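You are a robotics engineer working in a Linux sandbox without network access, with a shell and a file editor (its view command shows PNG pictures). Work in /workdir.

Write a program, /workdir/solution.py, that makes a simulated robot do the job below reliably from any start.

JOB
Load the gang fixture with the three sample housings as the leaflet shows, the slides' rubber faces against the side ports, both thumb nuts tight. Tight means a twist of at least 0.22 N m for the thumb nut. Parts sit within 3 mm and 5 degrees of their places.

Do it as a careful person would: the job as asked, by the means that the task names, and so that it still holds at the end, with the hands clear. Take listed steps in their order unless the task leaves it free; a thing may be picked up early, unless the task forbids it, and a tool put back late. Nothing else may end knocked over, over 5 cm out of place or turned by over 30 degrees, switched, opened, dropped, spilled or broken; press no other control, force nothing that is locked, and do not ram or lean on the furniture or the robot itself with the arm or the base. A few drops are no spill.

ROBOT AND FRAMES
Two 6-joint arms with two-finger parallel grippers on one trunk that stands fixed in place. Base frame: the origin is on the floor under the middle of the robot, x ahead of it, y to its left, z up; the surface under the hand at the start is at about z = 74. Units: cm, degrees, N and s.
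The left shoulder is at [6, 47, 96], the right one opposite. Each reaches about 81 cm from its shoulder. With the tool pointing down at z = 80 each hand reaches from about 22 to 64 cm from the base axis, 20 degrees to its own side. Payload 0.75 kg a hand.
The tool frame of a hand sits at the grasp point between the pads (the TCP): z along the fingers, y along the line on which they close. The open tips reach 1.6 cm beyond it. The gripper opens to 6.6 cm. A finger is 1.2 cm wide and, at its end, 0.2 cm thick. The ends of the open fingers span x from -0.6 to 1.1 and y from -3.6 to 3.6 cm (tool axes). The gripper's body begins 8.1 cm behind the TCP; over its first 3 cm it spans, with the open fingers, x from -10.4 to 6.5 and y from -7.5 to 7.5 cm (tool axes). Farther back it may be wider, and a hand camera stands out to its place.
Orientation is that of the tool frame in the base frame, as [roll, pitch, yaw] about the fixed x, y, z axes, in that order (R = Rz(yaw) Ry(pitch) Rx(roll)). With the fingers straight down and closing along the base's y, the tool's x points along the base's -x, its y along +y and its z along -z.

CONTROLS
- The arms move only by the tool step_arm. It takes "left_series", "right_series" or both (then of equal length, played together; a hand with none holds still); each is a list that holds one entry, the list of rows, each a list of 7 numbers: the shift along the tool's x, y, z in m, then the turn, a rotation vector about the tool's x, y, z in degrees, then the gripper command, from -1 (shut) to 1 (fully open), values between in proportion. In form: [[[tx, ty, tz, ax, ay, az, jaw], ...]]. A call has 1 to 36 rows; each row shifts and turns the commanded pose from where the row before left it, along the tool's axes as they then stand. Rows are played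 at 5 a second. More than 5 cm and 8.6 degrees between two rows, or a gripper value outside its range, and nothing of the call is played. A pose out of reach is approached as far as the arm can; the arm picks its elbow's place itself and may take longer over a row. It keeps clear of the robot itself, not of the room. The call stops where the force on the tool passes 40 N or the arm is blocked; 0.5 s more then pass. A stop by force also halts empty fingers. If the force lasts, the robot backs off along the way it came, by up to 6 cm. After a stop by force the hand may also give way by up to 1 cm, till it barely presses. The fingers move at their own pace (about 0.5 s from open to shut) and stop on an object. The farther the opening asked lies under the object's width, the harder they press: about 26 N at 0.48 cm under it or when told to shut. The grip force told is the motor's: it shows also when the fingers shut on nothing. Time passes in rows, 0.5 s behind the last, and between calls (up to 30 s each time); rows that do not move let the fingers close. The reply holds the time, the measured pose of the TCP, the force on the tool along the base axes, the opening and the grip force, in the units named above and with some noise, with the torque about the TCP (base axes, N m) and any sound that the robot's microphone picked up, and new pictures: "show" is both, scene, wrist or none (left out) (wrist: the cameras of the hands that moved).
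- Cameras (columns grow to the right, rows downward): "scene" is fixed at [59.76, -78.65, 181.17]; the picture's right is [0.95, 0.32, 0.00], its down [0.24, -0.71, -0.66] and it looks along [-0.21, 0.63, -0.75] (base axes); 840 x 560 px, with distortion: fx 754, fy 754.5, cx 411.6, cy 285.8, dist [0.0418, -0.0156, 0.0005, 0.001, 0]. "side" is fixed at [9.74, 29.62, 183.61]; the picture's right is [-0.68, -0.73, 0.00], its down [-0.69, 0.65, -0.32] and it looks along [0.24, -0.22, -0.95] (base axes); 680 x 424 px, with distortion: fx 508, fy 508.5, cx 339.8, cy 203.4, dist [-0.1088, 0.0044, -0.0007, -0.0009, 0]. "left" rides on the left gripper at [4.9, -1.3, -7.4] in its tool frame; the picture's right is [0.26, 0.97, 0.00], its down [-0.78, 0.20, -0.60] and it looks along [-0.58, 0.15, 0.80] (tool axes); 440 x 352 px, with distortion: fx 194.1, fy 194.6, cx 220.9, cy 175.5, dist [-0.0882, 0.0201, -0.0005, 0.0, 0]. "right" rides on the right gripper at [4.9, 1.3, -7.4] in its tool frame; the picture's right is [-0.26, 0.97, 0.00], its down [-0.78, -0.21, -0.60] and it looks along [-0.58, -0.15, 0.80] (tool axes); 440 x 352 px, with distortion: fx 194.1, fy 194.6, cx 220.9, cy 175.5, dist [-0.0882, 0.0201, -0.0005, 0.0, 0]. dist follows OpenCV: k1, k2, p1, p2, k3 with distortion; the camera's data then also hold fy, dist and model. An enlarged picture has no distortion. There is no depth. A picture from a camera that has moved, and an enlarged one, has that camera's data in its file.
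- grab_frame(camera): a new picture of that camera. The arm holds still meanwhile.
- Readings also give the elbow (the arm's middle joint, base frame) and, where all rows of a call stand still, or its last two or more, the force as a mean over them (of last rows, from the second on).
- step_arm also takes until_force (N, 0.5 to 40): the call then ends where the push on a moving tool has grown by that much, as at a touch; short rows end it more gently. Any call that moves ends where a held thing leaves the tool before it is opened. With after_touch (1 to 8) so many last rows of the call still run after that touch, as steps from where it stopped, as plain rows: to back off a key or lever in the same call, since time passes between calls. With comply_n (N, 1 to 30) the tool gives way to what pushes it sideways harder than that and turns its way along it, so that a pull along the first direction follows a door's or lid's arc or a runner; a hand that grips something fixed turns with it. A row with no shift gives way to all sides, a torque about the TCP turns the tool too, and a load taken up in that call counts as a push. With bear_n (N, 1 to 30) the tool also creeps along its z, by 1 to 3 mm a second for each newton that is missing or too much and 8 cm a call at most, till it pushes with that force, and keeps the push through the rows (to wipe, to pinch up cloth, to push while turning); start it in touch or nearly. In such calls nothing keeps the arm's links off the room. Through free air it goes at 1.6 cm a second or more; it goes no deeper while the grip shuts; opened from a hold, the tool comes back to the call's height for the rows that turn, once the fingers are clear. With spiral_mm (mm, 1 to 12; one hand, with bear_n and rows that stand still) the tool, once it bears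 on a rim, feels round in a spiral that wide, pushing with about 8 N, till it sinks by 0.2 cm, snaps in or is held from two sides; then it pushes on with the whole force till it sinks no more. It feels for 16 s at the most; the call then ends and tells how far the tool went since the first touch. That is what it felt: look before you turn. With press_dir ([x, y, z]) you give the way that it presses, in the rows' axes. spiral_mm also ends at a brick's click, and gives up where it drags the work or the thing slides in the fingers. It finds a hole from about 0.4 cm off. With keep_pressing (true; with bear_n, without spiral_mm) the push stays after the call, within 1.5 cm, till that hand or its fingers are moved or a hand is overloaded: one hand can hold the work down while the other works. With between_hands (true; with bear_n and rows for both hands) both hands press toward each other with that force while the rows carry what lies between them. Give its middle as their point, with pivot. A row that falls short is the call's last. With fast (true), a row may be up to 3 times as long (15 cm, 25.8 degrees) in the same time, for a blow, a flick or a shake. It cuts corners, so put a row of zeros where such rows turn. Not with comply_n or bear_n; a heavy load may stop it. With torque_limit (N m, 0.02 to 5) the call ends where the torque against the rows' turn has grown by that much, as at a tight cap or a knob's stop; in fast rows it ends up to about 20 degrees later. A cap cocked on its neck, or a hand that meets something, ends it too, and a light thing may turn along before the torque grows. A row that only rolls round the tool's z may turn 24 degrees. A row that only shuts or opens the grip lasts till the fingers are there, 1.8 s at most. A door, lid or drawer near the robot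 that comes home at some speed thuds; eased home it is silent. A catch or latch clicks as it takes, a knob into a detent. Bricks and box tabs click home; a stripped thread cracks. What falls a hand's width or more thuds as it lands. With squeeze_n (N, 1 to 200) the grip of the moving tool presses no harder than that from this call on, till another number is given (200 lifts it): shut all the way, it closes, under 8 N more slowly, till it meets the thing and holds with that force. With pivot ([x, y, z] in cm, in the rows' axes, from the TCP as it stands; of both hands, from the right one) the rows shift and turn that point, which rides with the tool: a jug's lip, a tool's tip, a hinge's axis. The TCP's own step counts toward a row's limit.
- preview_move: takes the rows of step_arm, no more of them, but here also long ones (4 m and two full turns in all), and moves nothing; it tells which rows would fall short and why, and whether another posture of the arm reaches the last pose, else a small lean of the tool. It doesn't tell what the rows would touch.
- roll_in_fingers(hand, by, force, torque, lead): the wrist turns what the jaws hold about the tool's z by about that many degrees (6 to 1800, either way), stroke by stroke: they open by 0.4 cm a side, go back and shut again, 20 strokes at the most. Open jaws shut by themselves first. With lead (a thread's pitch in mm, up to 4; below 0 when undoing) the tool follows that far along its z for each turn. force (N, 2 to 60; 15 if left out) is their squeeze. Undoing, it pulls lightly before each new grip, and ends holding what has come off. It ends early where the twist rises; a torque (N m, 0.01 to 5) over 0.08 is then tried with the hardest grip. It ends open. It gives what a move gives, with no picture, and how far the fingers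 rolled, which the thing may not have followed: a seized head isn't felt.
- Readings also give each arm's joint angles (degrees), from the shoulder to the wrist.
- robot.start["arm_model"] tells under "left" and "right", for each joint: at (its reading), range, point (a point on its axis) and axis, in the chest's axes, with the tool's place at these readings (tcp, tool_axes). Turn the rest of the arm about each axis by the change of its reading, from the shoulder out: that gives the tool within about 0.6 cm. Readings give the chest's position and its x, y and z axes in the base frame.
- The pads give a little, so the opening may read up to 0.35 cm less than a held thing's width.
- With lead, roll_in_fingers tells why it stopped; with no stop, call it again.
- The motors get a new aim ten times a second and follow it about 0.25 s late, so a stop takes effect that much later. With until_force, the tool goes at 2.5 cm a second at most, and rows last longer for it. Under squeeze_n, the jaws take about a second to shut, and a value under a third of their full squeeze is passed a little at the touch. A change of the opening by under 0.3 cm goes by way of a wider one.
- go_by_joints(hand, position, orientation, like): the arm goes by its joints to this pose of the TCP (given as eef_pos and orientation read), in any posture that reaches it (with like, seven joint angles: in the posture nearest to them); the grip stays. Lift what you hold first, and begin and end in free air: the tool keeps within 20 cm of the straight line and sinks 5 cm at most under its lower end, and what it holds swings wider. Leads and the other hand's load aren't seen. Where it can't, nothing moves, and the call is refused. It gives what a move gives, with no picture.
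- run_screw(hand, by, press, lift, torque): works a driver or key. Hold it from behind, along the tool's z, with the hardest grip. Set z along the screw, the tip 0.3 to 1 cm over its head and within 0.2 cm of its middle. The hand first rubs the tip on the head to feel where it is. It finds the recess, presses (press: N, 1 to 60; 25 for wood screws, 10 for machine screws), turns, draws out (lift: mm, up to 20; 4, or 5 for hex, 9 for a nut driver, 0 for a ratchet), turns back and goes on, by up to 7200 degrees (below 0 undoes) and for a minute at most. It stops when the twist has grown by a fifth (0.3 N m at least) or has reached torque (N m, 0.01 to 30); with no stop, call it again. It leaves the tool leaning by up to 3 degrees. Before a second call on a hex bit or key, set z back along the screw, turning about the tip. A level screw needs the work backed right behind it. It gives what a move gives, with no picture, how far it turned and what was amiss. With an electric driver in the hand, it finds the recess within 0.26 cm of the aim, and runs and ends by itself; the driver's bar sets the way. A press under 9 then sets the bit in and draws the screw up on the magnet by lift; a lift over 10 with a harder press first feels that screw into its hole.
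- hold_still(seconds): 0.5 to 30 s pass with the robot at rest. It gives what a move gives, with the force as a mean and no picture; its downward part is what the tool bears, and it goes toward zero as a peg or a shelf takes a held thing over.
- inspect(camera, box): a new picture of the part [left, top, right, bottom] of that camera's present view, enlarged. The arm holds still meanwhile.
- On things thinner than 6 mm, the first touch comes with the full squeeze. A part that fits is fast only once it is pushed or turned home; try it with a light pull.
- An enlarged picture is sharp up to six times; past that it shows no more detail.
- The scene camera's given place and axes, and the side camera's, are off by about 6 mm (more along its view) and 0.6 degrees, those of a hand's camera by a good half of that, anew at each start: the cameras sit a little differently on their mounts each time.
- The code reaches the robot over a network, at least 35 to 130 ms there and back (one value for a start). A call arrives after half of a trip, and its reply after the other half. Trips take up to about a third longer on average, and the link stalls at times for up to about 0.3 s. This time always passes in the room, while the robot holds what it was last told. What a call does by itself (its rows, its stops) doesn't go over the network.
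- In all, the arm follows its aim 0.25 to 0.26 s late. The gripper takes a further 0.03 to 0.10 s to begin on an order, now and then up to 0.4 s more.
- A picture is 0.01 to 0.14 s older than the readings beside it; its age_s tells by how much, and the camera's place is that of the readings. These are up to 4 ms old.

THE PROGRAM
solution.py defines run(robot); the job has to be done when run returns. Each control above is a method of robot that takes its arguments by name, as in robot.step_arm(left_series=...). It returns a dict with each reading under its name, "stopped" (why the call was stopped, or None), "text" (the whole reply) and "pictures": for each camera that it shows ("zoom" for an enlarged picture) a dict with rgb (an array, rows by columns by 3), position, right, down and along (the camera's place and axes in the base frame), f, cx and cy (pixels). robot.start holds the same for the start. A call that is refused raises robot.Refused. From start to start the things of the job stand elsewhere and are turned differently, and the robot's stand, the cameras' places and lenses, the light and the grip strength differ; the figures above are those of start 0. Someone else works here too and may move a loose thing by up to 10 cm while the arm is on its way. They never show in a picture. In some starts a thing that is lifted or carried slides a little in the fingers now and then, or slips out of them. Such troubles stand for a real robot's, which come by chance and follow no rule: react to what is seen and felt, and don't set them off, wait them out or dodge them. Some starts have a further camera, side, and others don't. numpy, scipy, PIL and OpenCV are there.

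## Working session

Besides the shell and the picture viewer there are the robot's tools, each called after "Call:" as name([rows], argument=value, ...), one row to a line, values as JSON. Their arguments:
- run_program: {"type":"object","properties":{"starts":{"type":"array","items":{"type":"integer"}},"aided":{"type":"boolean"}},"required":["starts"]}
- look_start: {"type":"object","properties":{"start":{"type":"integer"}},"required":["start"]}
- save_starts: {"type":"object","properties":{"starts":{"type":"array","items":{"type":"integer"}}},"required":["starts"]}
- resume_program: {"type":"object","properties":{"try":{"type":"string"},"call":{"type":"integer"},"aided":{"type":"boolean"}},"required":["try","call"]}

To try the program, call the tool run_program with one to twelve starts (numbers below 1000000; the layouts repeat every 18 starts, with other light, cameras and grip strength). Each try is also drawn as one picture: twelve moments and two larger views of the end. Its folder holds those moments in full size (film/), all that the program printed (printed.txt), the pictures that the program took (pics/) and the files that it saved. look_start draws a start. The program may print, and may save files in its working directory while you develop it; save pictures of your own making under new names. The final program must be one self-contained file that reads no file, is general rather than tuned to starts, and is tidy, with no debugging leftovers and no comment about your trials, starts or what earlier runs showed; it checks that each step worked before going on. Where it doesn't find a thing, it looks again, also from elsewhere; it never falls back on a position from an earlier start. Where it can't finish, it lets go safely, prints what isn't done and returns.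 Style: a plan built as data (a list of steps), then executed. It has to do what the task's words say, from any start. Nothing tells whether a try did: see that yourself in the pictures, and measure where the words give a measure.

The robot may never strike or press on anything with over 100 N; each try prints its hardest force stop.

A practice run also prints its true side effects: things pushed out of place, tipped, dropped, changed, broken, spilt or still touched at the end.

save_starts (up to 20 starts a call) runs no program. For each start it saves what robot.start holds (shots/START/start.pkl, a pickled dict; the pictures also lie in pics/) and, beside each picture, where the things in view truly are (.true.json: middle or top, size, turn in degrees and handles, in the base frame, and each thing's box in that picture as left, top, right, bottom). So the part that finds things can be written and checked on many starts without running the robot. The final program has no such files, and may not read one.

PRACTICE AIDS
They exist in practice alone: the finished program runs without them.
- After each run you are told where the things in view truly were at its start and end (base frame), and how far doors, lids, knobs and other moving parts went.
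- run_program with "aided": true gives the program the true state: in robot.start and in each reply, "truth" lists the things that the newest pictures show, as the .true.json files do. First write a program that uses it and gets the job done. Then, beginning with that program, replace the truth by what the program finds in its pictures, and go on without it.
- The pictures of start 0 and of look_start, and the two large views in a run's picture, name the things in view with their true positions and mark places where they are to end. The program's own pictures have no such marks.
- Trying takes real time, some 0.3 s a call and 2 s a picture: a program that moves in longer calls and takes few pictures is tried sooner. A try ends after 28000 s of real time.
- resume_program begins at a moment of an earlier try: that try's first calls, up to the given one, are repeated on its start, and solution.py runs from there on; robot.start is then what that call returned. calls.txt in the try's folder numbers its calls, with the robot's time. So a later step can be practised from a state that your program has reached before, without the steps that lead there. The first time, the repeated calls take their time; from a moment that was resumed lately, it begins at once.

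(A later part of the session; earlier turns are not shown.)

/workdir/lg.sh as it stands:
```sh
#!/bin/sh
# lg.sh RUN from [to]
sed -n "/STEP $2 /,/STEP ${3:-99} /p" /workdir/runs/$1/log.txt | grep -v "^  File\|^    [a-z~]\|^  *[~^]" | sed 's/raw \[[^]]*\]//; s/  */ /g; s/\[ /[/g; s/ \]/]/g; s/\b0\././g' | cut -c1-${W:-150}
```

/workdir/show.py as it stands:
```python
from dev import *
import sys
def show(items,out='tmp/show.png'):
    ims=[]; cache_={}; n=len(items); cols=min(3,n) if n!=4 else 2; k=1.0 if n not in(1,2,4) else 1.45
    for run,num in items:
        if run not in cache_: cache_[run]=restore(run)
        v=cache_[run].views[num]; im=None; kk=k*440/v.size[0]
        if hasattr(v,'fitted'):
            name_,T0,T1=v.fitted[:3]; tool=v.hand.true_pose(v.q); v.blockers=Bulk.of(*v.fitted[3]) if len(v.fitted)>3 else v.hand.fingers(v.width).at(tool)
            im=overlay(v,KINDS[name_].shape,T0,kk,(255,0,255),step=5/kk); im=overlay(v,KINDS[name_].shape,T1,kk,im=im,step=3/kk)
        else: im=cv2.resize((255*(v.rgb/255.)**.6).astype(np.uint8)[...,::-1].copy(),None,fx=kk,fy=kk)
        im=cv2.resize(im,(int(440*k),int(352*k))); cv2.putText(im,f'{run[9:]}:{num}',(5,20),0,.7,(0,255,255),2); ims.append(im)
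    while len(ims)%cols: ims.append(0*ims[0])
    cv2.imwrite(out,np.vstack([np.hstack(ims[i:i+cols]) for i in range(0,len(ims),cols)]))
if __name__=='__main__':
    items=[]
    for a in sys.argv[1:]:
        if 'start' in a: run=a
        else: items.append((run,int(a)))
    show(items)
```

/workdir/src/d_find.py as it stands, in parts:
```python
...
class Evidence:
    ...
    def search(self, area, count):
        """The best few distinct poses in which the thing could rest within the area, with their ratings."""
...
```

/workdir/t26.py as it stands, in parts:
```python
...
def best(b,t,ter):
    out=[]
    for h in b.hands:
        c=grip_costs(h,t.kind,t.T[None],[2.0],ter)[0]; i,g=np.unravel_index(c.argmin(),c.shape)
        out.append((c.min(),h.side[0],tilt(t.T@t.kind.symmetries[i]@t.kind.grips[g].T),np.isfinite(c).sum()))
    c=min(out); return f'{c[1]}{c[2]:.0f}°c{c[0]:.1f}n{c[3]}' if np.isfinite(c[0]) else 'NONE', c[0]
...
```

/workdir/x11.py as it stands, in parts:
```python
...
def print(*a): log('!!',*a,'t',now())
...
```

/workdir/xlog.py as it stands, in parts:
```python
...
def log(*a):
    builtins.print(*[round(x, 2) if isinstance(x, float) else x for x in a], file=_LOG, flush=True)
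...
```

View /workdir/tmp/show.png

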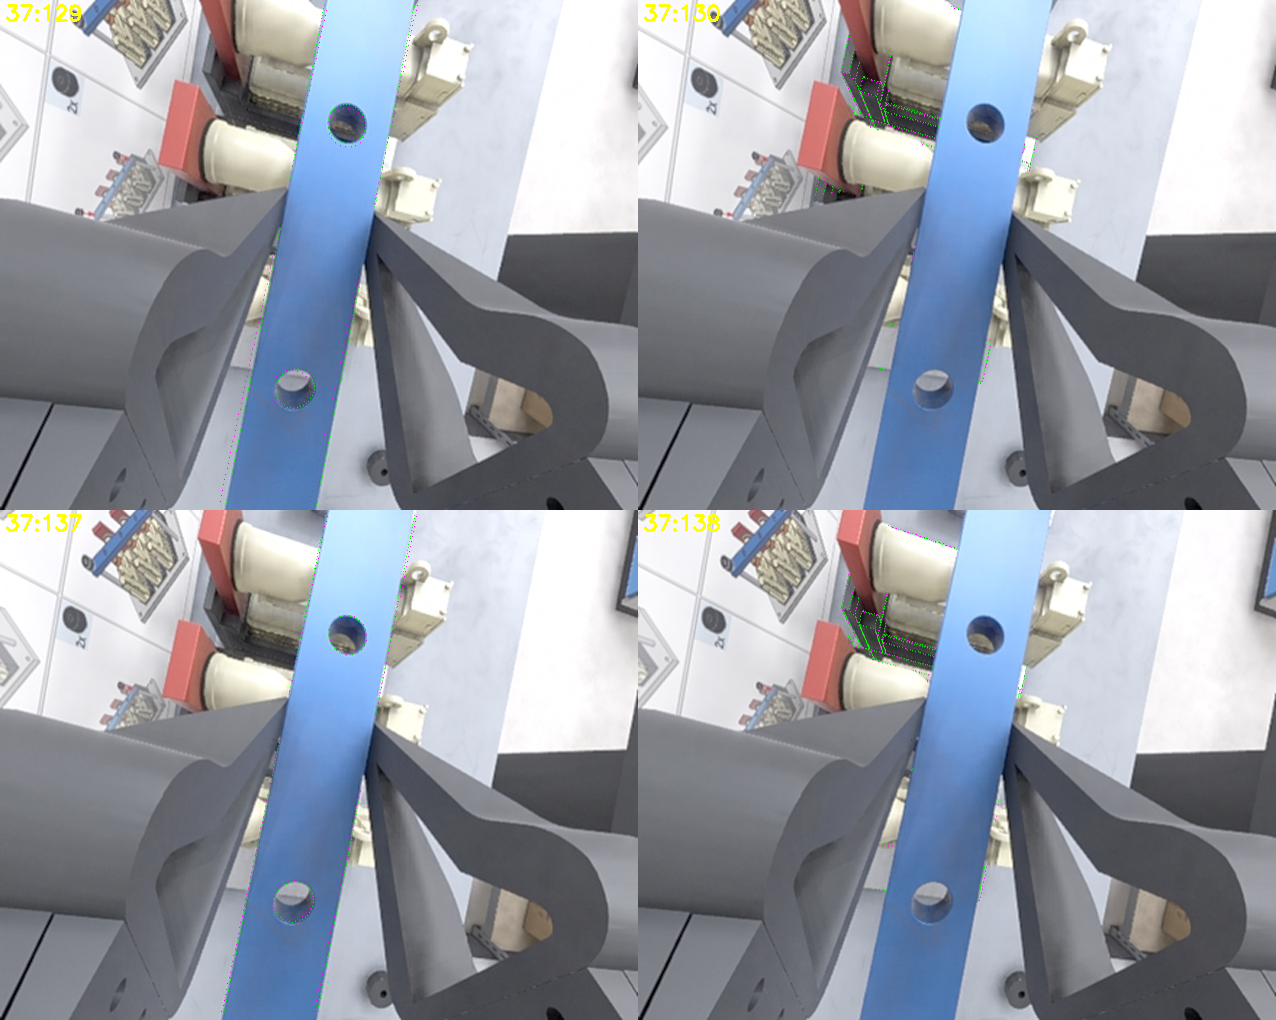

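```bash
cd /workdir && cat > t58.py <<'EOF'
import re,glob,sys
for f in sorted(glob.glob('runs/03[49]_start*/log.txt')+glob.glob('runs/04*_start*/log.txt')):
    s=open(f,errors='ignore').read()
    m=re.search(r'STEP 18 .*?(?=STEP 19|\Z)',s,re.S)
    if not m: continue
    out=[]
    for l in m[0].split('\n'):
        l=re.sub(r'\s+',' ',l).replace('[ ','[').replace(' ]',']')
        if ' carry' in l: out.append(re.search(r'carry (\w+)',l)[1][0]+re.search(r'tilt (\d+)',l)[1])
        elif re.match(r' look \d+ bar 0',l): v=re.search(r'\[(.*)\]',l)[1].split(); out.append(f'| b{float(v[5]):+.1f}')
        elif re.match(r' look \d+ fixture 0',l): v=re.search(r'\[(.*)\] (\S+) (\S+)',l); out.append(f'f{float(v[1].split()[5]):+.2f}({v[3]})')
        elif ' insert' in l: v=re.search(r'\[(.*?)\]',l)[1].split(); out.append(f'{-float(v[2]):.1f}')
    print(f[5:-8],' '.join(out)[:260])
EOF
python3 t58.py
```

```text
034_start10 l16 | b-0.0 | b-0.0 f-0.31(169) 2.3 2.2 | b-0.2 f-0.30(141) 2.1 1.5 0.3 0.0 f-0.19(300) | b+0.2
034_start13 l0 | b+0.1 | b+0.0 f-0.03(325) 1.6 0.9 0.2 0.2 0.1 f+0.04(419) | b-0.0
034_start14 l42 | b+0.3 | b-0.4 f+0.00(0) 2.0 1.3 1.1 1.1 0.2 f+0.13(89) | b-0.3
034_start4 l8 | b-0.1 | b+0.1 f+0.14(371) 1.7 0.9 0.1 0.1 f+0.13(464) | b-0.1
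034_start8 l8 | b+0.1 | b-0.1 f+0.02(283) 1.7 0.9 0.2 f+0.07(379) | b-0.0
034_start9 l0 | b+0.1 | b-0.2 f+0.05(334) 2.0 1.7 1.2 0.3 0.1 f+0.08(410) | b+0.1
039_start1 l42 | b+0.2 | b+0.0 f-0.20(39) 1.1 0.4 0.1 0.1 0.1 f+0.20(98) | b-0.2
039_start11 l42 | b+0.2 | b+0.1 f+0.00(0) 1.7 0.6 0.3 0.3 f+0.09(70) | b+0.4 f+0.03(69) | b+0.2
039_start14 l42 | b+0.2 | b-0.4 f+0.00(0) 1.9 1.5 1.1 0.2 0.2 f+0.23(82) | b-0.1
039_start17 l8 | b+0.1 | b+0.5 f-0.03(260) 1.9 1.2 0.4 0.1 f-0.49(385) | b+0.5
040_start36 l8 | b+0.0 | b+0.2 f+0.19(143) 1.9 1.0 0.4 0.1 f+0.28(178) | b-0.1
040_start37 l36 | b-0.1 | b+1.1 f-0.15(91) 2.3 2.3 | b-0.5 f+0.27(84) 2.4 2.4 2.4 | b-0.2 f+0.32(89) 2.4 2.4 | b-0.1 f-0.13(80) 2.3 2.4 | b+0.4 f-0.59(95) 1.7 1.5 1.6 | b+1.1 l42 | b+0.3 l42 | b-1.1
040_start38 l8 | b+0.0 | b+0.6 f-0.01(145) 2.2 1.5 1.1 1.1 | b+0.6 f-0.02(155) 1.8 0.8 0.2 f+0.01(230) | b+0.1
040_start39 l36 | b-0.1 | b+0.2 f-0.18(157) 1.3 0.8 0.2 f-0.19(240) | b+0.1
040_start40 l8 | b-0.1 | b-0.3 f+0.04(148) 2.1 1.5 1.0 0.8 | b-0.3 f+0.07(131) 2.1 1.4 1.1 1.1 0.1 0.1 f+0.01(210) | b+0.1
040_start42 l8 | b-0.0 | b+0.2 f-0.17(134) 1.9 1.1 1.1 | b+0.0 f-0.15(109) 1.8 0.9 0.1 f-0.14(216) | b-0.1
040_start44 l8 | b-0.1 | b+0.4 f-0.00(154) 2.2 1.7 1.0 0.4 f-0.01(223) | b+0.0
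040_start46 l16 | b+0.1 | b+0.2 f-0.26(96) 2.3 1.8 1.0 0.4 0.3 f-0.10(105) | b+0.1
```

```bash
cd /workdir && for s in 38 40 42; do W=110 ./lg.sh 040_start$s 18 19 | grep -a 'look.*bar\|insert\|put off' ; echo; done
```

```text
 look 93 bar 0 [-. .04 -.01 -.05 .01 .] 1.0 165 .08
 look 94 bar 0 [-.19 -.06 .05 -.58 .06 .56] .98 137 8.43
 insert .9 [.11 .03 -2.21] [-8.3, 7.1, -2.5]
 insert .9 [.11 .02 -1.51] [1.9, -2.1, .5]
 insert .9 [.09 .03 -1.14] [4.0, -2.7, 7.8]
 insert .9 [.07 .03 -1.13] [2.2, -.8, 10.5]
 look 96 bar 0 [-.05 .09 .13 -.19 .05 .56] .65 90 2.22
 look 96 bar 1 [-.01 -.02 .04 -4.12 .32 -.83] .98 141 17.37
 insert .9 [-.03 .02 -1.8] [1.5, -1.4, -.3]
 insert .9 [.01 .09 -.84] [1.1, -1.4, .7]
 insert .9 [-.02 .12 -.18] [2.9, -2.6, 4.1]
 look 98 bar 0 [.01 -. .16 -.17 .39 .15] 1.0 127 1.47
 put off .16 .45

 look 130 bar 0 [.01 -. -.07 -.13 .06 -.06] .96 159 .63
 look 131 bar 0 [.04 .08 .11 -.05 . -.33] .98 140 1.23
 insert .9 [.01 -.02 -2.12] [6.4, -6.3, -3.3]
 insert .9 [. .04 -1.53] [2.0, -.9, 1.7]
 insert .9 [-.03 .04 -.98] [2.8, -2.1, 1.1]
 insert .9 [-.04 .06 -.85] [.6, 1.3, 2.5]
 look 133 bar 0 [.01 .01 . .08 -.02 -.29] .98 142 .18
 insert .9 [-.06 -.03 -2.1] [7.2, -6.2, -4.7]
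 insert .9 [-. .01 -1.38] [1.3, -1.9, .3]
 insert .9 [-.03 .06 -1.09] [-4.9, 5.7, .2]
 insert .9 [-.05 .07 -1.07] [-4.0, 5.2, 1.0]
 insert 1.3 [-. . -.13] [-8.5, 8.4, -1.3]
 insert .9 [-.04 .09 -.12] [1.8, -.2, 5.1]
 look 135 bar 0 [.04 -.03 .18 -.05 .22 .11] .96 117 1.65
 put off .19 .25

 look 104 bar 0 [.01 -.01 -.11 .02 .04 -.02] .99 172 .86
 look 105 bar 0 [.03 -.04 .08 -.35 .01 .17] .92 144 1.35
 insert .9 [-.01 .06 -1.88] [1.0, -.9, .4]
 insert .9 [-.03 .08 -1.14] [1.7, -1.4, 1.7]
 insert .9 [-.12 .13 -1.06] [1.1, -2.0, 14.4]
 look 107 bar 0 [. -.08 -.1 -.1 .05 .02] .54 85 .9
 look 107 bar 1 [. .03 .02 4.7 .26 -.] .94 137 .15
 insert .9 [.01 -. -1.83] [1.3, -.9, -.2]
 insert .9 [.01 -. -.93] [.7, -.9, .4]
 insert .9 [.01 -.01 -.1] [.6, -1.2, 4.2]
 look 109 bar 0 [.06 .03 .12 .21 .15 -.1] 1.0 141 .9
 put off .14 .28
```

```bash
cd /workdir && W=150 ./lg.sh 040_start49 12 | grep -av 'candidate\|line up\|short\|trim' | head -120
```

```text
STEP 12 load left sleeve t 1316.3 cpu 175.39 MB 437
 carry right sleeve [12.64 -20.29 1.4] to right sleeve [-.97 -9. 9.3] sweep None tilt 56 yaw 90 w 2.8 cost 16.5 t 1316.3
 ends .0 .26 .17
 look 159 sleeve 0 [-.01 -.05 -.06 -. . .54] .27 78 .38
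 look 159 sleeve 1 [.05 .13 -.08 -.07 .02 -2.99] .32 91 .48
 TRUTH sleeve centre [12.4 -21.5 .9] believed [12.47 -21.2 1.4] foot .0 yaw 107.0 tilt 0
 TRUTH sleeve centre [-16.9 -28.2 .9] believed [12.47 -21.2 1.4] foot .0 yaw -120.0 tilt 0
 TRUTH sleeve centre [-18.7 -19. .9] believed [12.47 -21.2 1.4] foot .0 yaw 74.0 tilt 0
!! load: a sleeve is not where it was t 1320.1
 judge sleeve [12.6 -20.27 1.22] .56 .61 19.72
 judge sleeve [-.97 9. 9.3] .0 .0 .0
 search sleeve 8 [np.float64(.93), np.float64(.91), np.float64(.48), -.3]
 judge sleeve [12.42 -21.51 2.53] .72 .57 138.5
 judge sleeve [12.42 -21.54 2.61] .76 .51 235.17
 judge sleeve [12.6 -20.32 1.11] .65 .33 109.87
 judge sleeve [-1.02 8.9 8.94] .0 .88 11.42
 search sleeve 14 [np.float64(.97), np.float64(1.01), np.float64(.41), np.float64(.07), np.float64(.53), np.float64(.58)]
 found [. . 1. 12.38 -21.49 1.4]
 TRUTH sleeve centre [12.4 -21.5 .9] believed [12.38 -21.49 2.33] foot .0 yaw 107.0 tilt 0
 TRUTH sleeve centre [-16.9 -28.2 .9] believed [12.38 -21.49 2.33] foot .0 yaw -120.0 tilt 0
 TRUTH sleeve centre [-18.7 -19. .9] believed [12.38 -21.49 2.33] foot .0 yaw 74.0 tilt 0
 carry right sleeve [12.38 -21.49 1.4] to None [-14.5 -11.5 .] sweep None tilt 20 yaw 90 w 2.8 cost 9.32 t 1343.7
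 ends .0 .29 .59
 look 168 sleeve 0 [-.19 -.27 .03 .01 -. .] .28 99 1.3
 look 168 sleeve 1 [.1 -.09 -.63 .03 -.04 .01] .6 191 9.87
 TRUTH sleeve centre [12.4 -21.5 .9] believed [12.48 -21.59 1.7] foot .0 yaw 107.0 tilt 0
 TRUTH sleeve centre [-16.9 -28.2 .9] believed [12.48 -21.59 1.7] foot .0 yaw -120.0 tilt 0
 TRUTH sleeve centre [-18.7 -19. .9] believed [12.48 -21.59 1.7] foot .0 yaw 74.0 tilt 0
!! load: a sleeve lies the other way round t 1365.4
 carry right sleeve [12.48 -21.59 2.62] to None [-11.5 -27.43 1.4] sweep None tilt 140 yaw 90 w 2.8 cost 28.8 t 1368.4
 look 169 sleeve 0 [-.1 .02 -.03 .02 .01 .] .5 185 .2
 look 169 sleeve 1 [-.1 .03 -.04 .1 .08 -.01] .52 196 .13
 width 2.68 2.8 [-.05 .05 .07]
 look 170 sleeve 0 [.04 .02 .07 -.08 .06 -.07] .5 173 .59
 look 170 sleeve 1 [.06 .01 .09 3.56 -.41 1.36] .53 188 1.45
 set down [-.16 -.13 -.02]
 look 171 sleeve 0 [.07 .11 -.02 -.01 . -1.64] .55 182 .89
 look 171 sleeve 1 [.07 .11 -.03 -.04 . -2.02] .56 184 .16
 TRUTH sleeve centre [-11.5 -25.7 1.4] believed [-11.43 -26.39 1.38] foot -.6 yaw -2.0 tilt 90
 carry left sleeve [-11.46 -27.32 1.38] to left sleeve [-.97 9. 9.3] sweep None tilt 56 yaw 90 w 2.8 cost 9.99 t 1367.3
 look 172 sleeve 0 [-.18 -.1 .18 .01 -. -.23] .66 211 2.81
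 look 172 sleeve 1 [-.18 -.09 .2 . . -.35] .67 212 1.02
 width 2.64 2.8 [-.01 .1 .06]
 look 173 sleeve 0 [-.01 -.02 -.03 .06 -.02 -.03] .59 132 .12
 look 173 sleeve 1 [-.01 -.02 -.04 .24 -.11 -.05] .61 134 .07
 look 174 fixture 0 [-.12 .05 -.02 -.05 .04 -.12] .72 463 .97
 look 174 fixture 1 [-.11 .05 -.08 -.32 .1 .07] .77 493 2.05
 look 174 housing 0 [-.07 .07 -.01 -.01 . -.] .53 18 .43
 insert .9 [. .02 -.2] [-3.2, 2.8, 2.4]
 insert .9 [-.24 .16 -.15] [-5.6, 5.3, 8.0]
 look 175 fixture 0 [-.1 .05 -.06 -.02 .03 -.14] .77 699 .97
 look 175 housing 0 [.06 .02 -. .03 -. -.] .69 20 .22
 look 175 sleeve 0 [.14 -.12 .04 -.07 -.12 .] .74 86 .95
 put off .19 .13
 TRUTH sleeve centre [-.8 8.8 11.1] believed [-.97 9. 10.23] foot 10.2 yaw -5.0 tilt 180
STEP 13 load middle sleeve t 1443.5 cpu 195.77 MB 437
 carry left slide [6.65 9. 2.2] to None [-19.66 -16.47 .7] sweep [1.95 -5.36 .] tilt 16 yaw 90 w 4.38 cost 3.17 t 1443.5
 look 176 slide 0 [-.01 -.09 -.04 -.18 .11 .05] .93 184 .94
 width 4.34 4.38 [-.11 -.05 .13]
 look 177 slide 0 [.05 -.1 -.01 -.16 -.19 .08] .86 225 1.1
 look 177 slide 1 [.03 -.07 .02 -.44 -.46 .36] .84 220 6.06
 sweep [-.03 -.16 .32]
 sweep [-.05 -.03 .1]
 sweep [.02 -.08 .08]
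 TRUTH slide centre [-18. -21.2 11.7] believed [-19.9 -16.36 11.69] foot 6.3 yaw -161.0 tilt 1
 carry left slide [-19.88 -16.32 6.39] to None [5. 21.5 .] sweep None tilt 16 yaw 90 w 4.38 cost 8.61 t 1488.3
 look 178 slide 0 [-. . -.03 -.04 -.13 .1] .83 225 .2
 look 178 slide 1 [.03 -.02 -.06 .17 .09 .47] .83 226 8.19
 set down [-.09 -.02 -.]
 look 179 slide 0 [-.2 .09 -.08 -.24 -.06 .32] .8 238 1.98
 TRUTH slide centre [4.8 21.6 5.3] believed [4.8 21.59 5.22] foot .0 yaw -120.0 tilt 0
 judge sleeve [-17.04 -23.64 2.46] .62 .7 27.2
 judge sleeve [-.97 . 9.3] .0 .0 .0
 search sleeve 8 [np.float64(.91), np.float64(.89), -.3]
 judge sleeve [-17.21 -23.57 2.52] .48 .59 120.5
 judge sleeve [-17.18 -23.64 2.24] .52 .47 230.31
 judge sleeve [-17.18 -23.54 2.22] .45 .49 237.57
 judge sleeve [-.97 . 9.3] .0 .0 .0
 search sleeve 14 [np.float64(.88), np.float64(.89), np.float64(.29), np.float64(.17), np.float64(.63), -.3]
 judge sleeve [-17.23 -23.62 .08] .5 .66 241.38
 judge sleeve [-17.22 -23.63 .05] .5 .69 251.84
 judge sleeve [-17.18 -23.54 2.22] .45 .49 237.57
 judge sleeve [-1.06 -.15 8.81] .0 .45 72.75
 search sleeve 28 [np.float64(.88), np.float64(.88), np.float64(.29), np.float64(.06), np.float64(.63), np.float64(.15)]
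 judge sleeve [-17.22 -23.62 .08] .5 .66 242.81
 found [. . 1. -17.15 -23.55 1.4]
 TRUTH sleeve centre [-17.1 -23.5 .9] believed [-17.15 -23.55 2.33] foot .0 yaw 64.0 tilt 0
 TRUTH sleeve centre [-16.9 -28.2 .9] believed [-17.15 -23.55 2.33] foot .0 yaw -120.0 tilt 0
 TRUTH sleeve centre [-.9 8.9 11.1] believed [-17.15 -23.55 2.33] foot 10.2 yaw -5.0 tilt 180
 carry left slide [4.81 21.56 -.08] to left slide [6.65 9. 2.2] sweep None tilt 0 yaw 90 w 4.38 cost .23 t 1603.0
 look 198 slide 0 [-.01 -.03 -.02 .04 .07 -.54] .75 245 .24
 width 4.34 4.38 [-.03 -.06 .06]
 look 199 slide 0 [.01 -. . -.16 -.23 .7] .81 212 1.41
 look 199 slide 1 [-.02 .01 .04 -.34 -.47 .82] .81 212 6.77
 look 200 fixture 0 [.03 -. .03 -.33 .1 -.06] .75 493 2.98
 insert .9 [-.09 -.04 -7.74] [13.2, -7.0, -.1]
 insert .9 [-.2 .07 -7.14] [12.2, -6.5, .0]
 insert .9 [-.05 -.01 -6.15] [14.8, -7.8, -.6]
 insert .9 [-. -.02 -5.23] [13.9, -7.9, -1.6]
 insert .9 [.07 .1 -4.12] [14.5, -7.8, -2.2]
 insert .9 [-.11 .07 -3.38] [12.0, -6.7, -.4]
 insert .9 [-.26 .03 -3.09] [-4.8, 3.3, 1.0]
 insert .9 [-.28 .05 -2.5] [-8.8, 5.5, -1.7]
 insert .9 [-.55 .11 -2.11] [-3.4, 4.3, 1.4]
 insert .9 [-.46 .05 -1.5] [-9.6, 5.5, -1.6]
 insert .9 [-.38 . -1.24] [-9.5, 6.0, 2.6]
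 insert .9 [-.35 .02 -1.22] [-11.6, 5.9, 4.0]
 insert 1.3 [-.27 .1 -.87] [-7.7, 5.0, 2.7]
 insert .9 [-.29 .14 -.79] [1.3, -.4, 4.7]
 look 201 slide 0 [-.07 .02 .12 .05 .15 -.19] .75 124 1.1
 look 201 slide 1 [.04 .01 -.08 .64 4.08 -.06] .9 154 1.12
 look 202 fixture 0 [-. . .05 -.34 .09 -.15] .73 352 3.31
 look 202 fixture 1 [-. . .05 -.41 .11 -.15] .75 364 3.05
 look 203 slide 0 [.01 -.06 -.05 .02 .06 -.15] .93 154 .18
 put off .07 .17
 TRUTH slide centre [6.6 9. 7.5] believed [6.65 9. 7.5] foot 2.2 yaw -90.0 tilt 0
 carry left sleeve [-17.15 -23.55 1.4] to middle sleeve [-.97 . 9.3] sweep None tilt 20 yaw 90 w 2.8 cost 1.83 t 1657.7
 ends .0 .34 .62
 look 204 sleeve 0 [.01 .07 -.33 -.01 -. -.] .62 196 7.39
 look 204 sleeve 1 [.02 .04 -.4 -.07 -.01 -.01] .62 197 3.98
```

```bash
cd /workdir && for s in 36 37 40 42 46 49; do echo "== $s"; grep -a -B9 '^!!.*\(sleeve\|nipple\) \(is not where\|lies\)' runs/040_start$s/log.txt | grep -a 'carry\|ends\|look\|!!\|TRUTH' | awk '/TRUTH/{if(t++)next} /carry/{t=0} {print}' | sed 's/  */ /g; s/\[ /[/g; s/ \]/]/g; s/\b0\././g' | cut -c1-120; done
```

```text
== 36
 TRUTH sleeve centre [-1.1 8.9 10.3] believed [-.97 9. 10.23] foot 9.3 yaw 53.0 tilt 0
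 carry right sleeve [5.02 -26.16 .07] to middle sleeve [-.97 . 9.3] sweep None tilt 35 yaw 90 w 2.8 cost 6.61 t 458.5
 ends .1 .09 .08
 look 63 sleeve 0 [.06 -.07 -.01 . . .] .06 18 .09
 look 63 sleeve 1 [.06 -. .01 -.02 -.06 -.] .09 27 .03
 TRUTH sleeve centre [13. -30.6 .9] believed [5.02 -26.16 1.] foot .0 yaw -180.0 tilt 0
!! load: a sleeve is not where it was t 502.5
 carry right sleeve [-19.22 -13.67 2.41] to None [-4.85 -39.15 1.4] sweep None tilt 140 yaw 90 w 2.8 cost 24.96 t 555.9
 ends .0 .57 .92
 look 71 sleeve 0 [.02 -.04 -.44 . .01 -.] .92 270 13.51
 look 71 sleeve 1 [. -.03 -.55 -.01 .02 -.01] .92 271 7.47
 TRUTH sleeve centre [-19.2 -13.7 .9] believed [-19.22 -13.7 .94] foot .0 yaw -15.0 tilt 0
!! load: a sleeve lies the other way round t 562.6
== 37
 TRUTH sleeve centre [-1. -.1 10.3] believed [-.97 . 10.23] foot 9.3 yaw 128.0 tilt 0
 carry right sleeve [10.68 -43.12 1.4] to None [-13.7 -29.96 1.4] sweep None tilt 108 yaw 90 w 2.8 cost 16.87 t 722.7
 ends .0 .29 .36
 look 83 sleeve 0 [-.14 .04 .03 . .02 -1.45] .25 77 .82
 look 83 sleeve 1 [-.63 .06 -.07 -. -.06 -3.79] .32 98 1.15
 TRUTH sleeve centre [11.7 -42.8 .9] believed [11.6 -43.1 1.4] foot .0 yaw 145.0 tilt 0
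!! load: a sleeve is not where it was t 728.8
 carry right sleeve [11.62 -42.95 1.4] to right sleeve [-.97 -9. 9.3] sweep None tilt 20 yaw 90 w 2.8 cost 1.93 t 820.2
 ends .0 .25 .62
 look 100 sleeve 0 [-.44 .16 .11 -. . .] .28 94 3.29
 look 100 sleeve 1 [-.4 .05 .16 -.04 .16 .] .34 116 .99
 TRUTH sleeve centre [11.7 -42.8 .9] believed [11.62 -42.95 2.32] foot .0 yaw 145.0 tilt 0
!! load: a sleeve is not where it was t 824.5
== 40
 TRUTH sleeve centre [-1. . 10.3] believed [-.97 . 10.23] foot 9.3 yaw -105.0 tilt 0
 carry right sleeve [13.72 -36.27 2.54] to None [-4.85 -39.15 1.4] sweep None tilt 130 yaw 90 w 2.8 cost 22.09 t 688.4
 ends .0 .6 .94
 look 86 sleeve 0 [-.08 -.56 -.09 .01 -.01 .] .31 99 4.14
 look 86 sleeve 1 [.02 -.05 -.58 .01 -. -.01] .94 283 8.55
 TRUTH sleeve centre [13.7 -36.3 .9] believed [13.74 -36.32 1.03] foot .0 yaw 43.0 tilt 0
!! load: a sleeve lies the other way round t 694.7
 carry right nipple [-12.56 -35.29 .14] to left nipple [-.97 9. 9.94] sweep None tilt 42 yaw 90 w 2.2 cost 7.53 t 731.7
 ends .1 .0 .0
 look 91 nipple 0 [.04 .01 -. . . .] .0 0 .02
 look 91 nipple 1 [.08 .79 .01 .08 -.05 -.] .01 1 1.03
 TRUTH nipple centre [-11.2 -30.7 1.8] believed [-12.56 -35.29 1.99] foot .0 yaw -82.0 tilt 0
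!! load: a nipple is not where it was t 735.7
== 42
 TRUTH sleeve centre [-1. -.1 10.3] believed [-.97 . 10.23] foot 9.3 yaw -76.0 tilt 0
 carry right sleeve [-9.01 -42.97 1.4] to right sleeve [-.97 -9. 9.3] sweep None tilt 56 yaw 90 w 2.8 cost 13.4 t 557.1
 ends .0 .25 .28
 look 74 sleeve 0 [-.03 -.05 -.04 -. . -2.22] .25 77 1.37
 look 74 sleeve 1 [-.23 -.19 .12 -.01 .02 -8.83] .34 107 2.68
 TRUTH sleeve centre [-10. -43.6 .9] believed [-9.8 -43.45 1.4] foot .0 yaw -33.0 tilt 0
!! load: a sleeve is not where it was t 596.9
 carry right nipple [14.07 -29.6 3.7] to None [-4.19 -39.81 1.1] sweep None tilt 140 yaw 90 w 2.2 cost 22.57 t 687.3
 ends .0 .84 .99
 look 99 nipple 0 [.08 .01 .03 . -. -.] .99 213 .14
 TRUTH nipple centre [14.2 -29.6 1.8] believed [14.15 -29.59 1.88] foot .0 yaw -55.0 tilt 0
!! load: a nipple lies the other way round t 790.6
== 46
 TRUTH nipple centre [-.8 . 11.8] believed [-.97 . 11.79] foot 10.0 yaw -71.0 tilt 0
 carry right nipple [6.39 -43.91 3.72] to None [-6.07 -38.4 1.1] sweep None tilt 130 yaw 90 w 2.2 cost 22.01 t 868.0
 ends .0 .65 .82
 look 104 nipple 0 [.05 .11 .16 -.03 -.01 -.] .84 170 2.03
 TRUTH nipple centre [6.4 -43.9 1.8] believed [6.44 -43.79 2.03] foot .0 yaw 26.0 tilt 0
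!! load: a nipple lies the other way round t 875.0
== 49
 TRUTH slide centre [6.6 -9. 7.5] believed [6.65 -9. 7.5] foot 2.2 yaw -90.0 tilt 0
 carry right sleeve [12.64 -20.29 1.4] to right sleeve [-.97 -9. 9.3] sweep None tilt 56 yaw 90 w 2.8 cost 16.5 t 1316.3
 ends .0 .26 .17
 look 159 sleeve 0 [-.01 -.05 -.06 -. . .54] .27 78 .38
 look 159 sleeve 1 [.05 .13 -.08 -.07 .02 -2.99] .32 91 .48
 TRUTH sleeve centre [12.4 -21.5 .9] believed [12.47 -21.2 1.4] foot .0 yaw 107.0 tilt 0
!! load: a sleeve is not where it was t 1320.1
 carry right sleeve [12.38 -21.49 1.4] to None [-14.5 -11.5 .] sweep None tilt 20 yaw 90 w 2.8 cost 9.32 t 1343.7
 ends .0 .29 .59
 look 168 sleeve 0 [-.19 -.27 .03 .01 -. .] .28 99 1.3
 look 168 sleeve 1 [.1 -.09 -.63 .03 -.04 .01] .6 191 9.87
 TRUTH sleeve centre [12.4 -21.5 .9] believed [12.48 -21.59 1.7] foot .0 yaw 107.0 tilt 0
!! load: a sleeve lies the other way round t 1365.4
 carry left sleeve [-17.15 -23.55 1.4] to middle sleeve [-.97 . 9.3] sweep None tilt 20 yaw 90 w 2.8 cost 1.83 t 1657.7
 ends .0 .34 .62
 look 204 sleeve 0 [.01 .07 -.33 -.01 -. -.] .62 196 7.39
 look 204 sleeve 1 [.02 .04 -.4 -.07 -.01 -.01] .62 197 3.98
 TRUTH sleeve centre [-17.1 -23.5 .9] believed [-17.14 -23.48 2.] foot .0 yaw 64.0 tilt 0
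!! load: a sleeve lies the other way round t 1662.7
 look 212 sleeve 1 [.62 .2 .24 -1.95 -8.3 -.03] .53 63 3.87
 carry left sleeve [-.14 .15 9.56] to middle sleeve [-.97 . 9.3] sweep None tilt 0 yaw 90 w 2.8 cost .27 t 1670.8
 look 213 sleeve 0 [.03 -.09 -.03 .01 -.01 .06] .41 115 .18
 look 213 sleeve 1 [-.25 .08 .4 -.06 -.07 -.96] .4 116 4.15
 TRUTH sleeve centre [-.6 .2 11.4] believed [-.27 .18 10.47] foot 9.5 yaw -114.0 tilt 145
!! load: a sleeve is not where it was t 1753.1
```

```bash
cd /workdir && for s in 36 37 40 42 49; do echo "== $s"; W=110 ./lg.sh 040_start$s 2 3 | grep -a 'candidate sleeve'; done; python3 show.py 040_start49 159 168 204 040_start36 71 040_start37 83 100
```

```text
== 36
 candidate sleeve [5.02 -26.16 .07] 0 .82 .74 77.5 .98 True
 candidate sleeve [-19.26 -13.69 -.04] 0 .74 .65 65.53 .87 True
 candidate sleeve [-19.26 -13.69 -.06] 0 .74 .66 66.53 .88 True
 candidate sleeve [-18.28 -21.36 -.1] 0 .69 .67 76.87 .88 True
 candidate sleeve [-19.26 -13.69 -.04] 0 .75 .65 65.53 .87 True
 candidate sleeve [-20.47 -13.43 1.2] 168 .78 .62 47.18 .85 True
 candidate sleeve [-20.34 -13.17 1.24] 153 .79 .6 44.03 .84 True
 candidate sleeve [-18.06 -14.41 1.25] 149 .71 .57 37.13 .78 True
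 candidate sleeve [-20.37 -13.23 1.23] 158 .79 .63 46.0 .86 True
 candidate sleeve [-17.28 -22.2 1.31] 141 .68 .59 46.32 .8 True
 candidate sleeve [-17.25 -22.17 1.32] 143 .68 .57 44.18 .77 True
 candidate sleeve [-16.98 -21.68 1.29] 156 .68 .6 45.7 .81 True
 candidate sleeve [-19.22 -13.67 2.41] 180 .79 .66 79.67 .89 True
 candidate sleeve [-18.29 -21.37 2.43] 180 .75 .64 83.23 .86 True
 candidate sleeve [-19.22 -13.67 2.41] 180 .79 .66 79.67 .89 True
 candidate sleeve [-19.22 -13.67 2.42] 180 .79 .66 79.67 .89 True
 candidate sleeve [-18.28 -21.36 -.1] 0 .69 .67 76.87 .88 True
 candidate sleeve [-17.26 -22.17 1.31] 143 .67 .58 45.18 .78 True
 candidate sleeve [-17.36 -22.3 1.33] -45 .65 .58 45.47 .77 True
 candidate sleeve [-17.66 -22.49 1.29] -62 .63 .55 45.78 .74 True
 candidate sleeve [-18.29 -21.37 2.43] 180 .75 .64 82.73 .86 True
 candidate sleeve [-18.3 -21.37 2.43] 180 .75 .63 82.73 .86 True
== 37
 candidate sleeve [-19.82 -21.19 -.01] 0 .7 .59 67.73 .8 True
 candidate sleeve [11.76 -43. -.09] 0 .48 .58 42.12 .72 True
 candidate sleeve [-4.72 -44.37 -.09] 0 .51 .57 54.62 .73 True
 candidate sleeve [11.78 -43.01 -.12] 0 .47 .58 42.12 .72 True
 candidate sleeve [-4.72 -44.37 -.09] 0 .5 .57 54.62 .73 True
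 candidate sleeve [11.71 -42.98 -.06] 0 .48 .58 42.12 .72 True
 candidate sleeve [-4.68 -44.4 2.14] 180 .49 .57 57.52 .72 True
 candidate sleeve [-4.68 -44.39 2.14] 180 .49 .57 57.52 .72 True
 candidate sleeve [11.76 -43. -.09] 0 .48 .58 42.12 .72 True
 candidate sleeve [11.78 -43.01 -.12] 0 .47 .58 42.12 .72 True
 candidate sleeve [11.71 -42.98 -.06] 0 .48 .58 42.12 .72 True
 candidate sleeve [10.61 -42.67 1.31] 166 .49 .57 35.5 .72 True
 candidate sleeve [10.68 -43.12 1.2] 179 .47 .59 34.05 .73 True
 candidate sleeve [10.56 -43.12 1.34] 178 .48 .58 33.36 .72 True
 candidate sleeve [10.55 -43.12 1.35] 176 .48 .57 33.27 .72 True
== 40
 candidate sleeve [12.1 -20.59 -.01] 0 .83 .71 79.58 .96 True
 candidate sleeve [-19.34 -3.37 .09] 0 .84 .68 87.4 .94 True
 candidate sleeve [13.69 -36.25 .1] 0 .76 .67 74.92 .9 True
 candidate sleeve [12.1 -20.58 -.01] 0 .83 .71 79.58 .96 True
 candidate sleeve [13.69 -36.25 .1] 0 .76 .67 74.92 .9 True
 candidate sleeve [13.68 -36.25 .11] 0 .76 .67 74.92 .9 True
 candidate sleeve [13.69 -36.25 .1] 0 .76 .67 74.92 .9 True
 candidate sleeve [12.1 -20.59 -.01] 0 .83 .71 79.58 .96 True
 candidate sleeve [-19.34 -3.37 .09] 0 .84 .68 87.4 .94 True
 candidate sleeve [13.68 -36.25 .11] 0 .76 .66 73.92 .89 True
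 candidate sleeve [13.69 -36.25 .11] 0 .76 .66 73.92 .89 True
 candidate sleeve [13.69 -36.25 .09] 0 .75 .67 74.42 .89 True
 candidate sleeve [13.69 -36.25 .1] 0 .76 .67 74.92 .9 True
 candidate sleeve [13.69 -36.25 .1] 0 .76 .67 74.92 .9 True
 candidate sleeve [14.49 -37.26 1.2] 127 .7 .63 49.37 .84 True
 candidate sleeve [12.91 -35.21 1.37] -57 .67 .57 42.17 .77 True
 candidate sleeve [14.79 -36.4 1.45] -7 .73 .56 52.67 .78 True
 candidate sleeve [13.71 -36.27 2.55] -180 .66 .69 65.5 .89 True
 candidate sleeve [13.71 -36.27 2.55] -180 .66 .69 65.5 .89 True
 candidate sleeve [13.72 -36.27 2.55] -180 .66 .69 65.0 .89 True
 candidate sleeve [13.72 -36.28 2.54] -180 .66 .69 65.67 .89 True
 candidate sleeve [13.72 -36.27 2.54] -180 .66 .71 67.0 .91 True
== 42
 candidate sleeve [14.17 -39.25 -.04] 0 .88 .68 58.83 .94 True
 candidate sleeve [-5.99 -38.27 -.07] 0 .78 .63 67.25 .87 True
 candidate sleeve [-5.99 -38.27 -.06] 0 .78 .63 66.75 .86 True
 candidate sleeve [-4.71 -38.22 1.22] -179 .7 .58 39.67 .79 True
 candidate sleeve [-4.77 -38.68 1.2] 165 .71 .57 39.17 .78 True
 candidate sleeve [-7.09 -37.58 1.09] -30 .74 .61 44.55 .83 True
 candidate sleeve [-4.71 -38.2 1.27] -3 .7 .55 37.35 .76 True
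 candidate sleeve [-9.01 -42.96 1.36] -143 .74 .57 43.57 .79 True
 candidate sleeve [-6.01 -38.33 2.01] -180 .76 .56 59.58 .79 True
 candidate sleeve [-10.08 -43.63 .03] 0 .67 .55 57.99 .75 True
 candidate sleeve [-9.01 -42.96 1.38] -145 .74 .57 43.59 .79 True
 candidate sleeve [-10.12 -44.15 1.27] 79 .64 .56 41.47 .75 True
 candidate sleeve [-9.77 -42.34 1.34] 79 .64 .55 42.22 .74 True
== 49
 candidate sleeve [-18.73 -18.99 -.1] 0 .71 .63 64.33 .85 True
 candidate sleeve [12.38 -21.61 -.05] 0 .71 .69 65.58 .9 True
 candidate sleeve [-16.96 -28.14 -.05] 0 .62 .65 62.5 .83 True
 candidate sleeve [12.4 -21.55 .04] 0 .75 .63 60.67 .85 True
 candidate sleeve [12.4 -21.54 .04] 0 .75 .62 60.17 .85 True
 candidate sleeve [-18.73 -18.99 -.11] 0 .7 .64 64.83 .85 True
 candidate sleeve [-16.96 -28.14 -.05] 0 .62 .65 62.5 .83 True
 candidate sleeve [-16.96 -28.14 -.05] 0 .62 .65 62.5 .83 True
 candidate sleeve [13.62 -21.38 1.2] -175 .72 .58 44.03 .8 True
 candidate sleeve [11.07 -21.76 1.29] 11 .68 .57 37.81 .77 True
 candidate sleeve [12.64 -20.29 1.21] -101 .74 .63 40.7 .85 True
 candidate sleeve [-19.97 -18.85 1.23] -8 .68 .58 44.08 .78 True
 candidate sleeve [-17.4 -19.2 1.2] 173 .66 .57 39.48 .76 True
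 candidate sleeve [12.71 -22.6 1.38] 104 .65 .64 46.12 .83 True
 candidate sleeve [-19.62 -18.09 1.22] 136 .69 .62 49.08 .83 True
 candidate sleeve [-19.98 -18.86 1.23] -7 .68 .56 42.79 .76 True
 candidate sleeve [-17.4 -19.13 1.18] 177 .65 .58 40.2 .77 True
 candidate sleeve [-17.83 -27.91 1.54] 158 .57 .6 54.23 .77 True
 candidate sleeve [-15.99 -28.71 1.17] -32 .63 .66 48.88 .85 True
 candidate sleeve [-18.18 -28.45 1.09] 11 .59 .59 44.07 .76 True
 candidate sleeve [-18.74 -19. 2.36] -180 .7 .69 60.53 .9 True
 candidate sleeve [-17.09 -28.09 2.17] 180 .58 .69 61.74 .86 True
 candidate sleeve [-18.74 -19. 2.36] -180 .7 .69 60.2 .9 True
 candidate sleeve [12.4 -21.54 .05] 0 .75 .62 60.17 .85 True
 candidate sleeve [13.62 -21.38 1.2] -175 .72 .58 44.03 .8 True
 candidate sleeve [11.07 -21.76 1.29] 11 .68 .57 37.81 .77 True
 candidate sleeve [12.64 -20.29 1.21] -101 .74 .63 40.7 .85 True
 candidate sleeve [-16.96 -28.14 -.04] 0 .62 .65 62.5 .83 True
 candidate sleeve [-18.01 -28.83 1.07] -144 .55 .59 40.58 .75 True
 candidate sleeve [-16.07 -27.21 1.07] -134 .57 .58 37.86 .75 True
 candidate sleeve [-15.95 -28.68 1.17] -33 .63 .64 47.29 .83 True
 candidate sleeve [-16.02 -27.26 1.1] -137 .58 .56 35.94 .73 True
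 candidate sleeve [-17.09 -28.09 2.16] 180 .58 .68 60.74 .85 True
```

View /workdir/tmp/show.png

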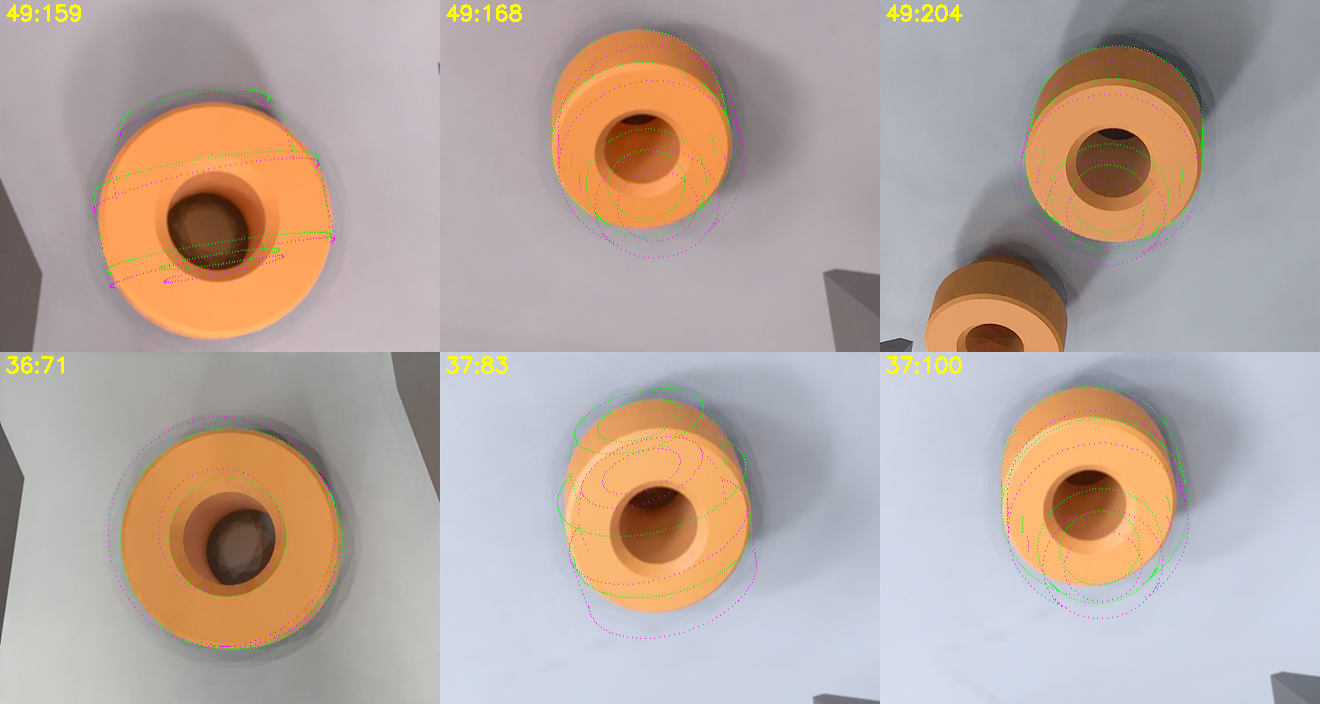

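```bash
cd /workdir && cat > t59.py <<'EOF'
import re,glob,sys,numpy as np
D={}
for f in sorted(glob.glob(f'runs/{sys.argv[1]}_start*/log.txt')):
    L=open(f,errors='ignore').read().split('\n'); phase=None; best={}
    for l in L:
        if l.startswith('   carry'): phase='T'
        elif l.strip().startswith('width'): phase='H'
        elif l.strip().startswith(('insert','set down')): phase='P'
        m=re.match(r'\s+look (\d+) (\w+) (\d) \[(.*)\] (\S+) (\d+)',l)
        if m: k=(m[2],phase,m[1]); best[k]=max(best.get(k,(0,0)),(float(m[5]),int(m[6])))
    for (k,p,n),x in best.items(): D.setdefault((k,p),[]).append(x)
for k in sorted(D):
    x=np.array(D[k]); print(k,len(x),np.percentile(x[:,0],[2,10,25,50]).round(2),np.percentile(x[:,1],[2,10,50]).round())
EOF
python3 t59.py 040; W=150 ./lg.sh 040_start45 14 | grep -av 'candidate\|judge\|ends' | head -60
```

```text
('bar', 'H') 15 [0.87 0.87 0.9  0.93] [123. 124. 137.]
('bar', 'P') 22 [0.89 0.94 0.94 0.96] [112. 118. 156.]
('bar', 'T') 17 [0.55 0.82 0.93 0.96] [ 88. 131. 161.]
('fixture', 'H') 148 [0.   0.61 0.7  0.75] [  0.  67. 323.]
('fixture', 'P') 167 [0.13 0.65 0.72 0.76] [  0.  66. 343.]
('fixture', 'T') 12 [0.51 0.54 0.57 0.73] [ 46. 100. 402.]
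('housing', 'H') 73 [0.51 0.56 0.59 0.68] [ 39.  57. 172.]
('housing', 'P') 77 [0.55 0.62 0.67 0.73] [ 16.  23. 141.]
('housing', 'T') 52 [0.32 0.5  0.69 0.72] [ 42. 186. 262.]
('nipple', 'H') 35 [0.71 0.73 0.75 0.8 ] [ 34.  96. 135.]
('nipple', 'P') 35 [0.73 0.78 0.82 0.87] [ 63.  73. 104.]
('nipple', 'T') 42 [0.49 0.7  0.88 0.91] [ 91. 133. 203.]
('nut', 'H') 20 [0.75 0.77 0.78 0.8 ] [168. 174. 187.]
('nut', 'P') 7 [0.73 0.74 0.74 0.78] [182. 183. 195.]
('nut', 'T') 20 [0.71 0.73 0.73 0.74] [176. 180. 186.]
('sleeve', 'H') 64 [0.54 0.76 0.84 0.88] [ 65.  91. 186.]
('sleeve', 'P') 68 [0.53 0.7  0.82 0.88] [39. 54. 90.]
('sleeve', 'T') 58 [0.32 0.47 0.84 0.92] [ 92. 121. 262.]
('slide', 'H') 69 [0.69 0.77 0.81 0.85] [ 58.  74. 211.]
('slide', 'P') 129 [0.63 0.71 0.79 0.85] [ 50.  56. 146.]
('slide', 'T') 96 [0.7  0.73 0.78 0.84] [ 59. 114. 218.]
STEP 14 load right sleeve t 1504.2 cpu 144.1 MB 318
 carry right sleeve [10.84 -17.3 .] to right sleeve [-.97 -9. 9.3] sweep None tilt 28 yaw 90 w 2.8 cost 4.78 t 1504.2
 look 148 sleeve 0 [-. -.11 -.12 . .02 .] .93 272 1.12
 line up [-.06 -.08 -.07]
 width 2.63 2.8 [-.1 -.02 .01]
 look 149 sleeve 0 [-.06 -.05 -. -. .03 -.] .84 250 .41
 look 150 fixture 0 [.02 -.07 -.02 .08 .01 .17] .48 392 .55
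 look 150 fixture 1 [.03 -.08 -.03 .12 .03 .19] .48 400 .42
 look 150 housing 0 [-.1 .01 -.04 . .01 -.] .3 38 .66
 short .73 7.2
 short .71 7.2
 short .7 10.2
 line up [-.06 -.29 -.7]
 short .64 12.2
 TRUTH sleeve centre [-.9 -8.7 12.1] believed [-1.22 -8.61 15.18] foot 11.1 yaw -29.0 tilt 4
 TRUTH sleeve centre [-1.1 .1 10.3] believed [-1.22 -8.61 15.18] foot 9.3 yaw -49.0 tilt 0
 TRUTH sleeve centre [-1. 9.1 10.3] believed [-1.22 -8.61 15.18] foot 9.3 yaw -167.0 tilt 0
!! load: the right hand has met something t 1534.6
 carry right sleeve [-1.22 -8.59 14.25] to right sleeve [-.97 -9. 9.3] sweep None tilt 28 yaw 90 w 2.8 cost 1.25 t 1539.6
 look 151 sleeve 0 [-.02 -.02 -.02 -.03 .05 .02] .49 147 .09
 look 151 sleeve 1 [. -. .02 -.88 2.59 .06] .83 239 7.49
 look 152 fixture 0 [.01 -.09 -.02 .06 .02 .12] .49 367 .53
 look 152 fixture 1 [.02 -.1 -.03 .1 .03 .15] .5 373 .32
 look 152 housing 0 [.07 -.06 .03 -. -. .] .32 42 .48
 short .79 .3
 short .8 6.6
 short .71 9.6
 line up [-.2 -.25 -.71]
 short .66 14.1
 TRUTH sleeve centre [-1. -8.7 12.1] believed [-.99 -9.15 14.05] foot 11.1 yaw -30.0 tilt 3
 TRUTH sleeve centre [-1.1 .1 10.3] believed [-.99 -9.15 14.05] foot 9.3 yaw -49.0 tilt 0
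 TRUTH sleeve centre [-1. 9.1 10.3] believed [-.99 -9.15 14.05] foot 9.3 yaw -167.0 tilt 0
!! load: the right hand has met something t 1552.4
 carry right sleeve [-1.03 -9.16 13.13] to right sleeve [-.97 -9. 9.3] sweep None tilt 28 yaw 90 w 2.8 cost 1.25 t 1557.5
 look 153 sleeve 0 [-.02 -. -.03 -.01 .02 .] .5 147 .05
 look 153 sleeve 1 [.01 . -.01 -.31 1.98 -.05] .84 233 4.01
 look 154 fixture 0 [.01 -.08 -.02 .08 -. .15] .54 406 .57
 look 154 fixture 1 [.02 -.09 -.02 .13 -. .19] .54 406 .45
 look 154 housing 0 [.09 -.04 -.01 -. .01 .] .32 42 .46
 short .71 7.8
 short .68 10.0
 short .65 9.9
 line up [-.09 -.28 -.65]
 short .67 14.4
 TRUTH sleeve centre [-1. -8.8 12.1] believed [-1.18 -8.83 14.14] foot 11.1 yaw -29.0 tilt 3
 TRUTH sleeve centre [-1.1 .1 10.3] believed [-1.18 -8.83 14.14] foot 9.3 yaw -49.0 tilt 0
 TRUTH sleeve centre [-1. 9.1 10.3] believed [-1.18 -8.83 14.14] foot 9.3 yaw -167.0 tilt 0
!! load: the right hand has met something t 1569.5
 carry right sleeve [-1.22 -8.84 13.22] to right sleeve [-.97 -9. 9.3] sweep None tilt 28 yaw 90 w 2.8 cost 1.25 t 1574.5
 look 155 sleeve 0 [-.01 -.01 -.02 -.02 .05 .01] .51 144 .05
 look 155 sleeve 1 [-. -. .01 -.38 2.46 -.05] .87 227 6.15
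 TRUTH sleeve centre [-1.1 -8.9 14.4] believed [-.97 -9.03 14.38] foot 13.3 yaw -30.0 tilt 4
 TRUTH sleeve centre [-1.1 .1 10.3] believed [-.97 -9.03 14.38] foot 9.3 yaw -49.0 tilt 0
 TRUTH sleeve centre [-1. 9.1 10.3] believed [-.97 -9.03 14.38] foot 9.3 yaw -167.0 tilt 0
!! load: the sleeve has slid in the fingers t 1576.0
 carry right sleeve [-1.02 -9.03 13.46] to right sleeve [-.97 -9. 9.3] sweep None tilt 35 yaw 90 w 2.8 cost 2.25 t 1579.0
 look 156 sleeve 0 [-. . -. -.1 .28 .02] .86 224 .53
 look 157 fixture 0 [.02 -.08 -.03 .06 -. .12] .55 426 .5
 look 157 fixture 1 [.03 -.08 -.04 .12 -. .15] .56 430 .36
 look 157 housing 0 [.03 .11 .05 .01 -.01 .] .32 46 .89
```

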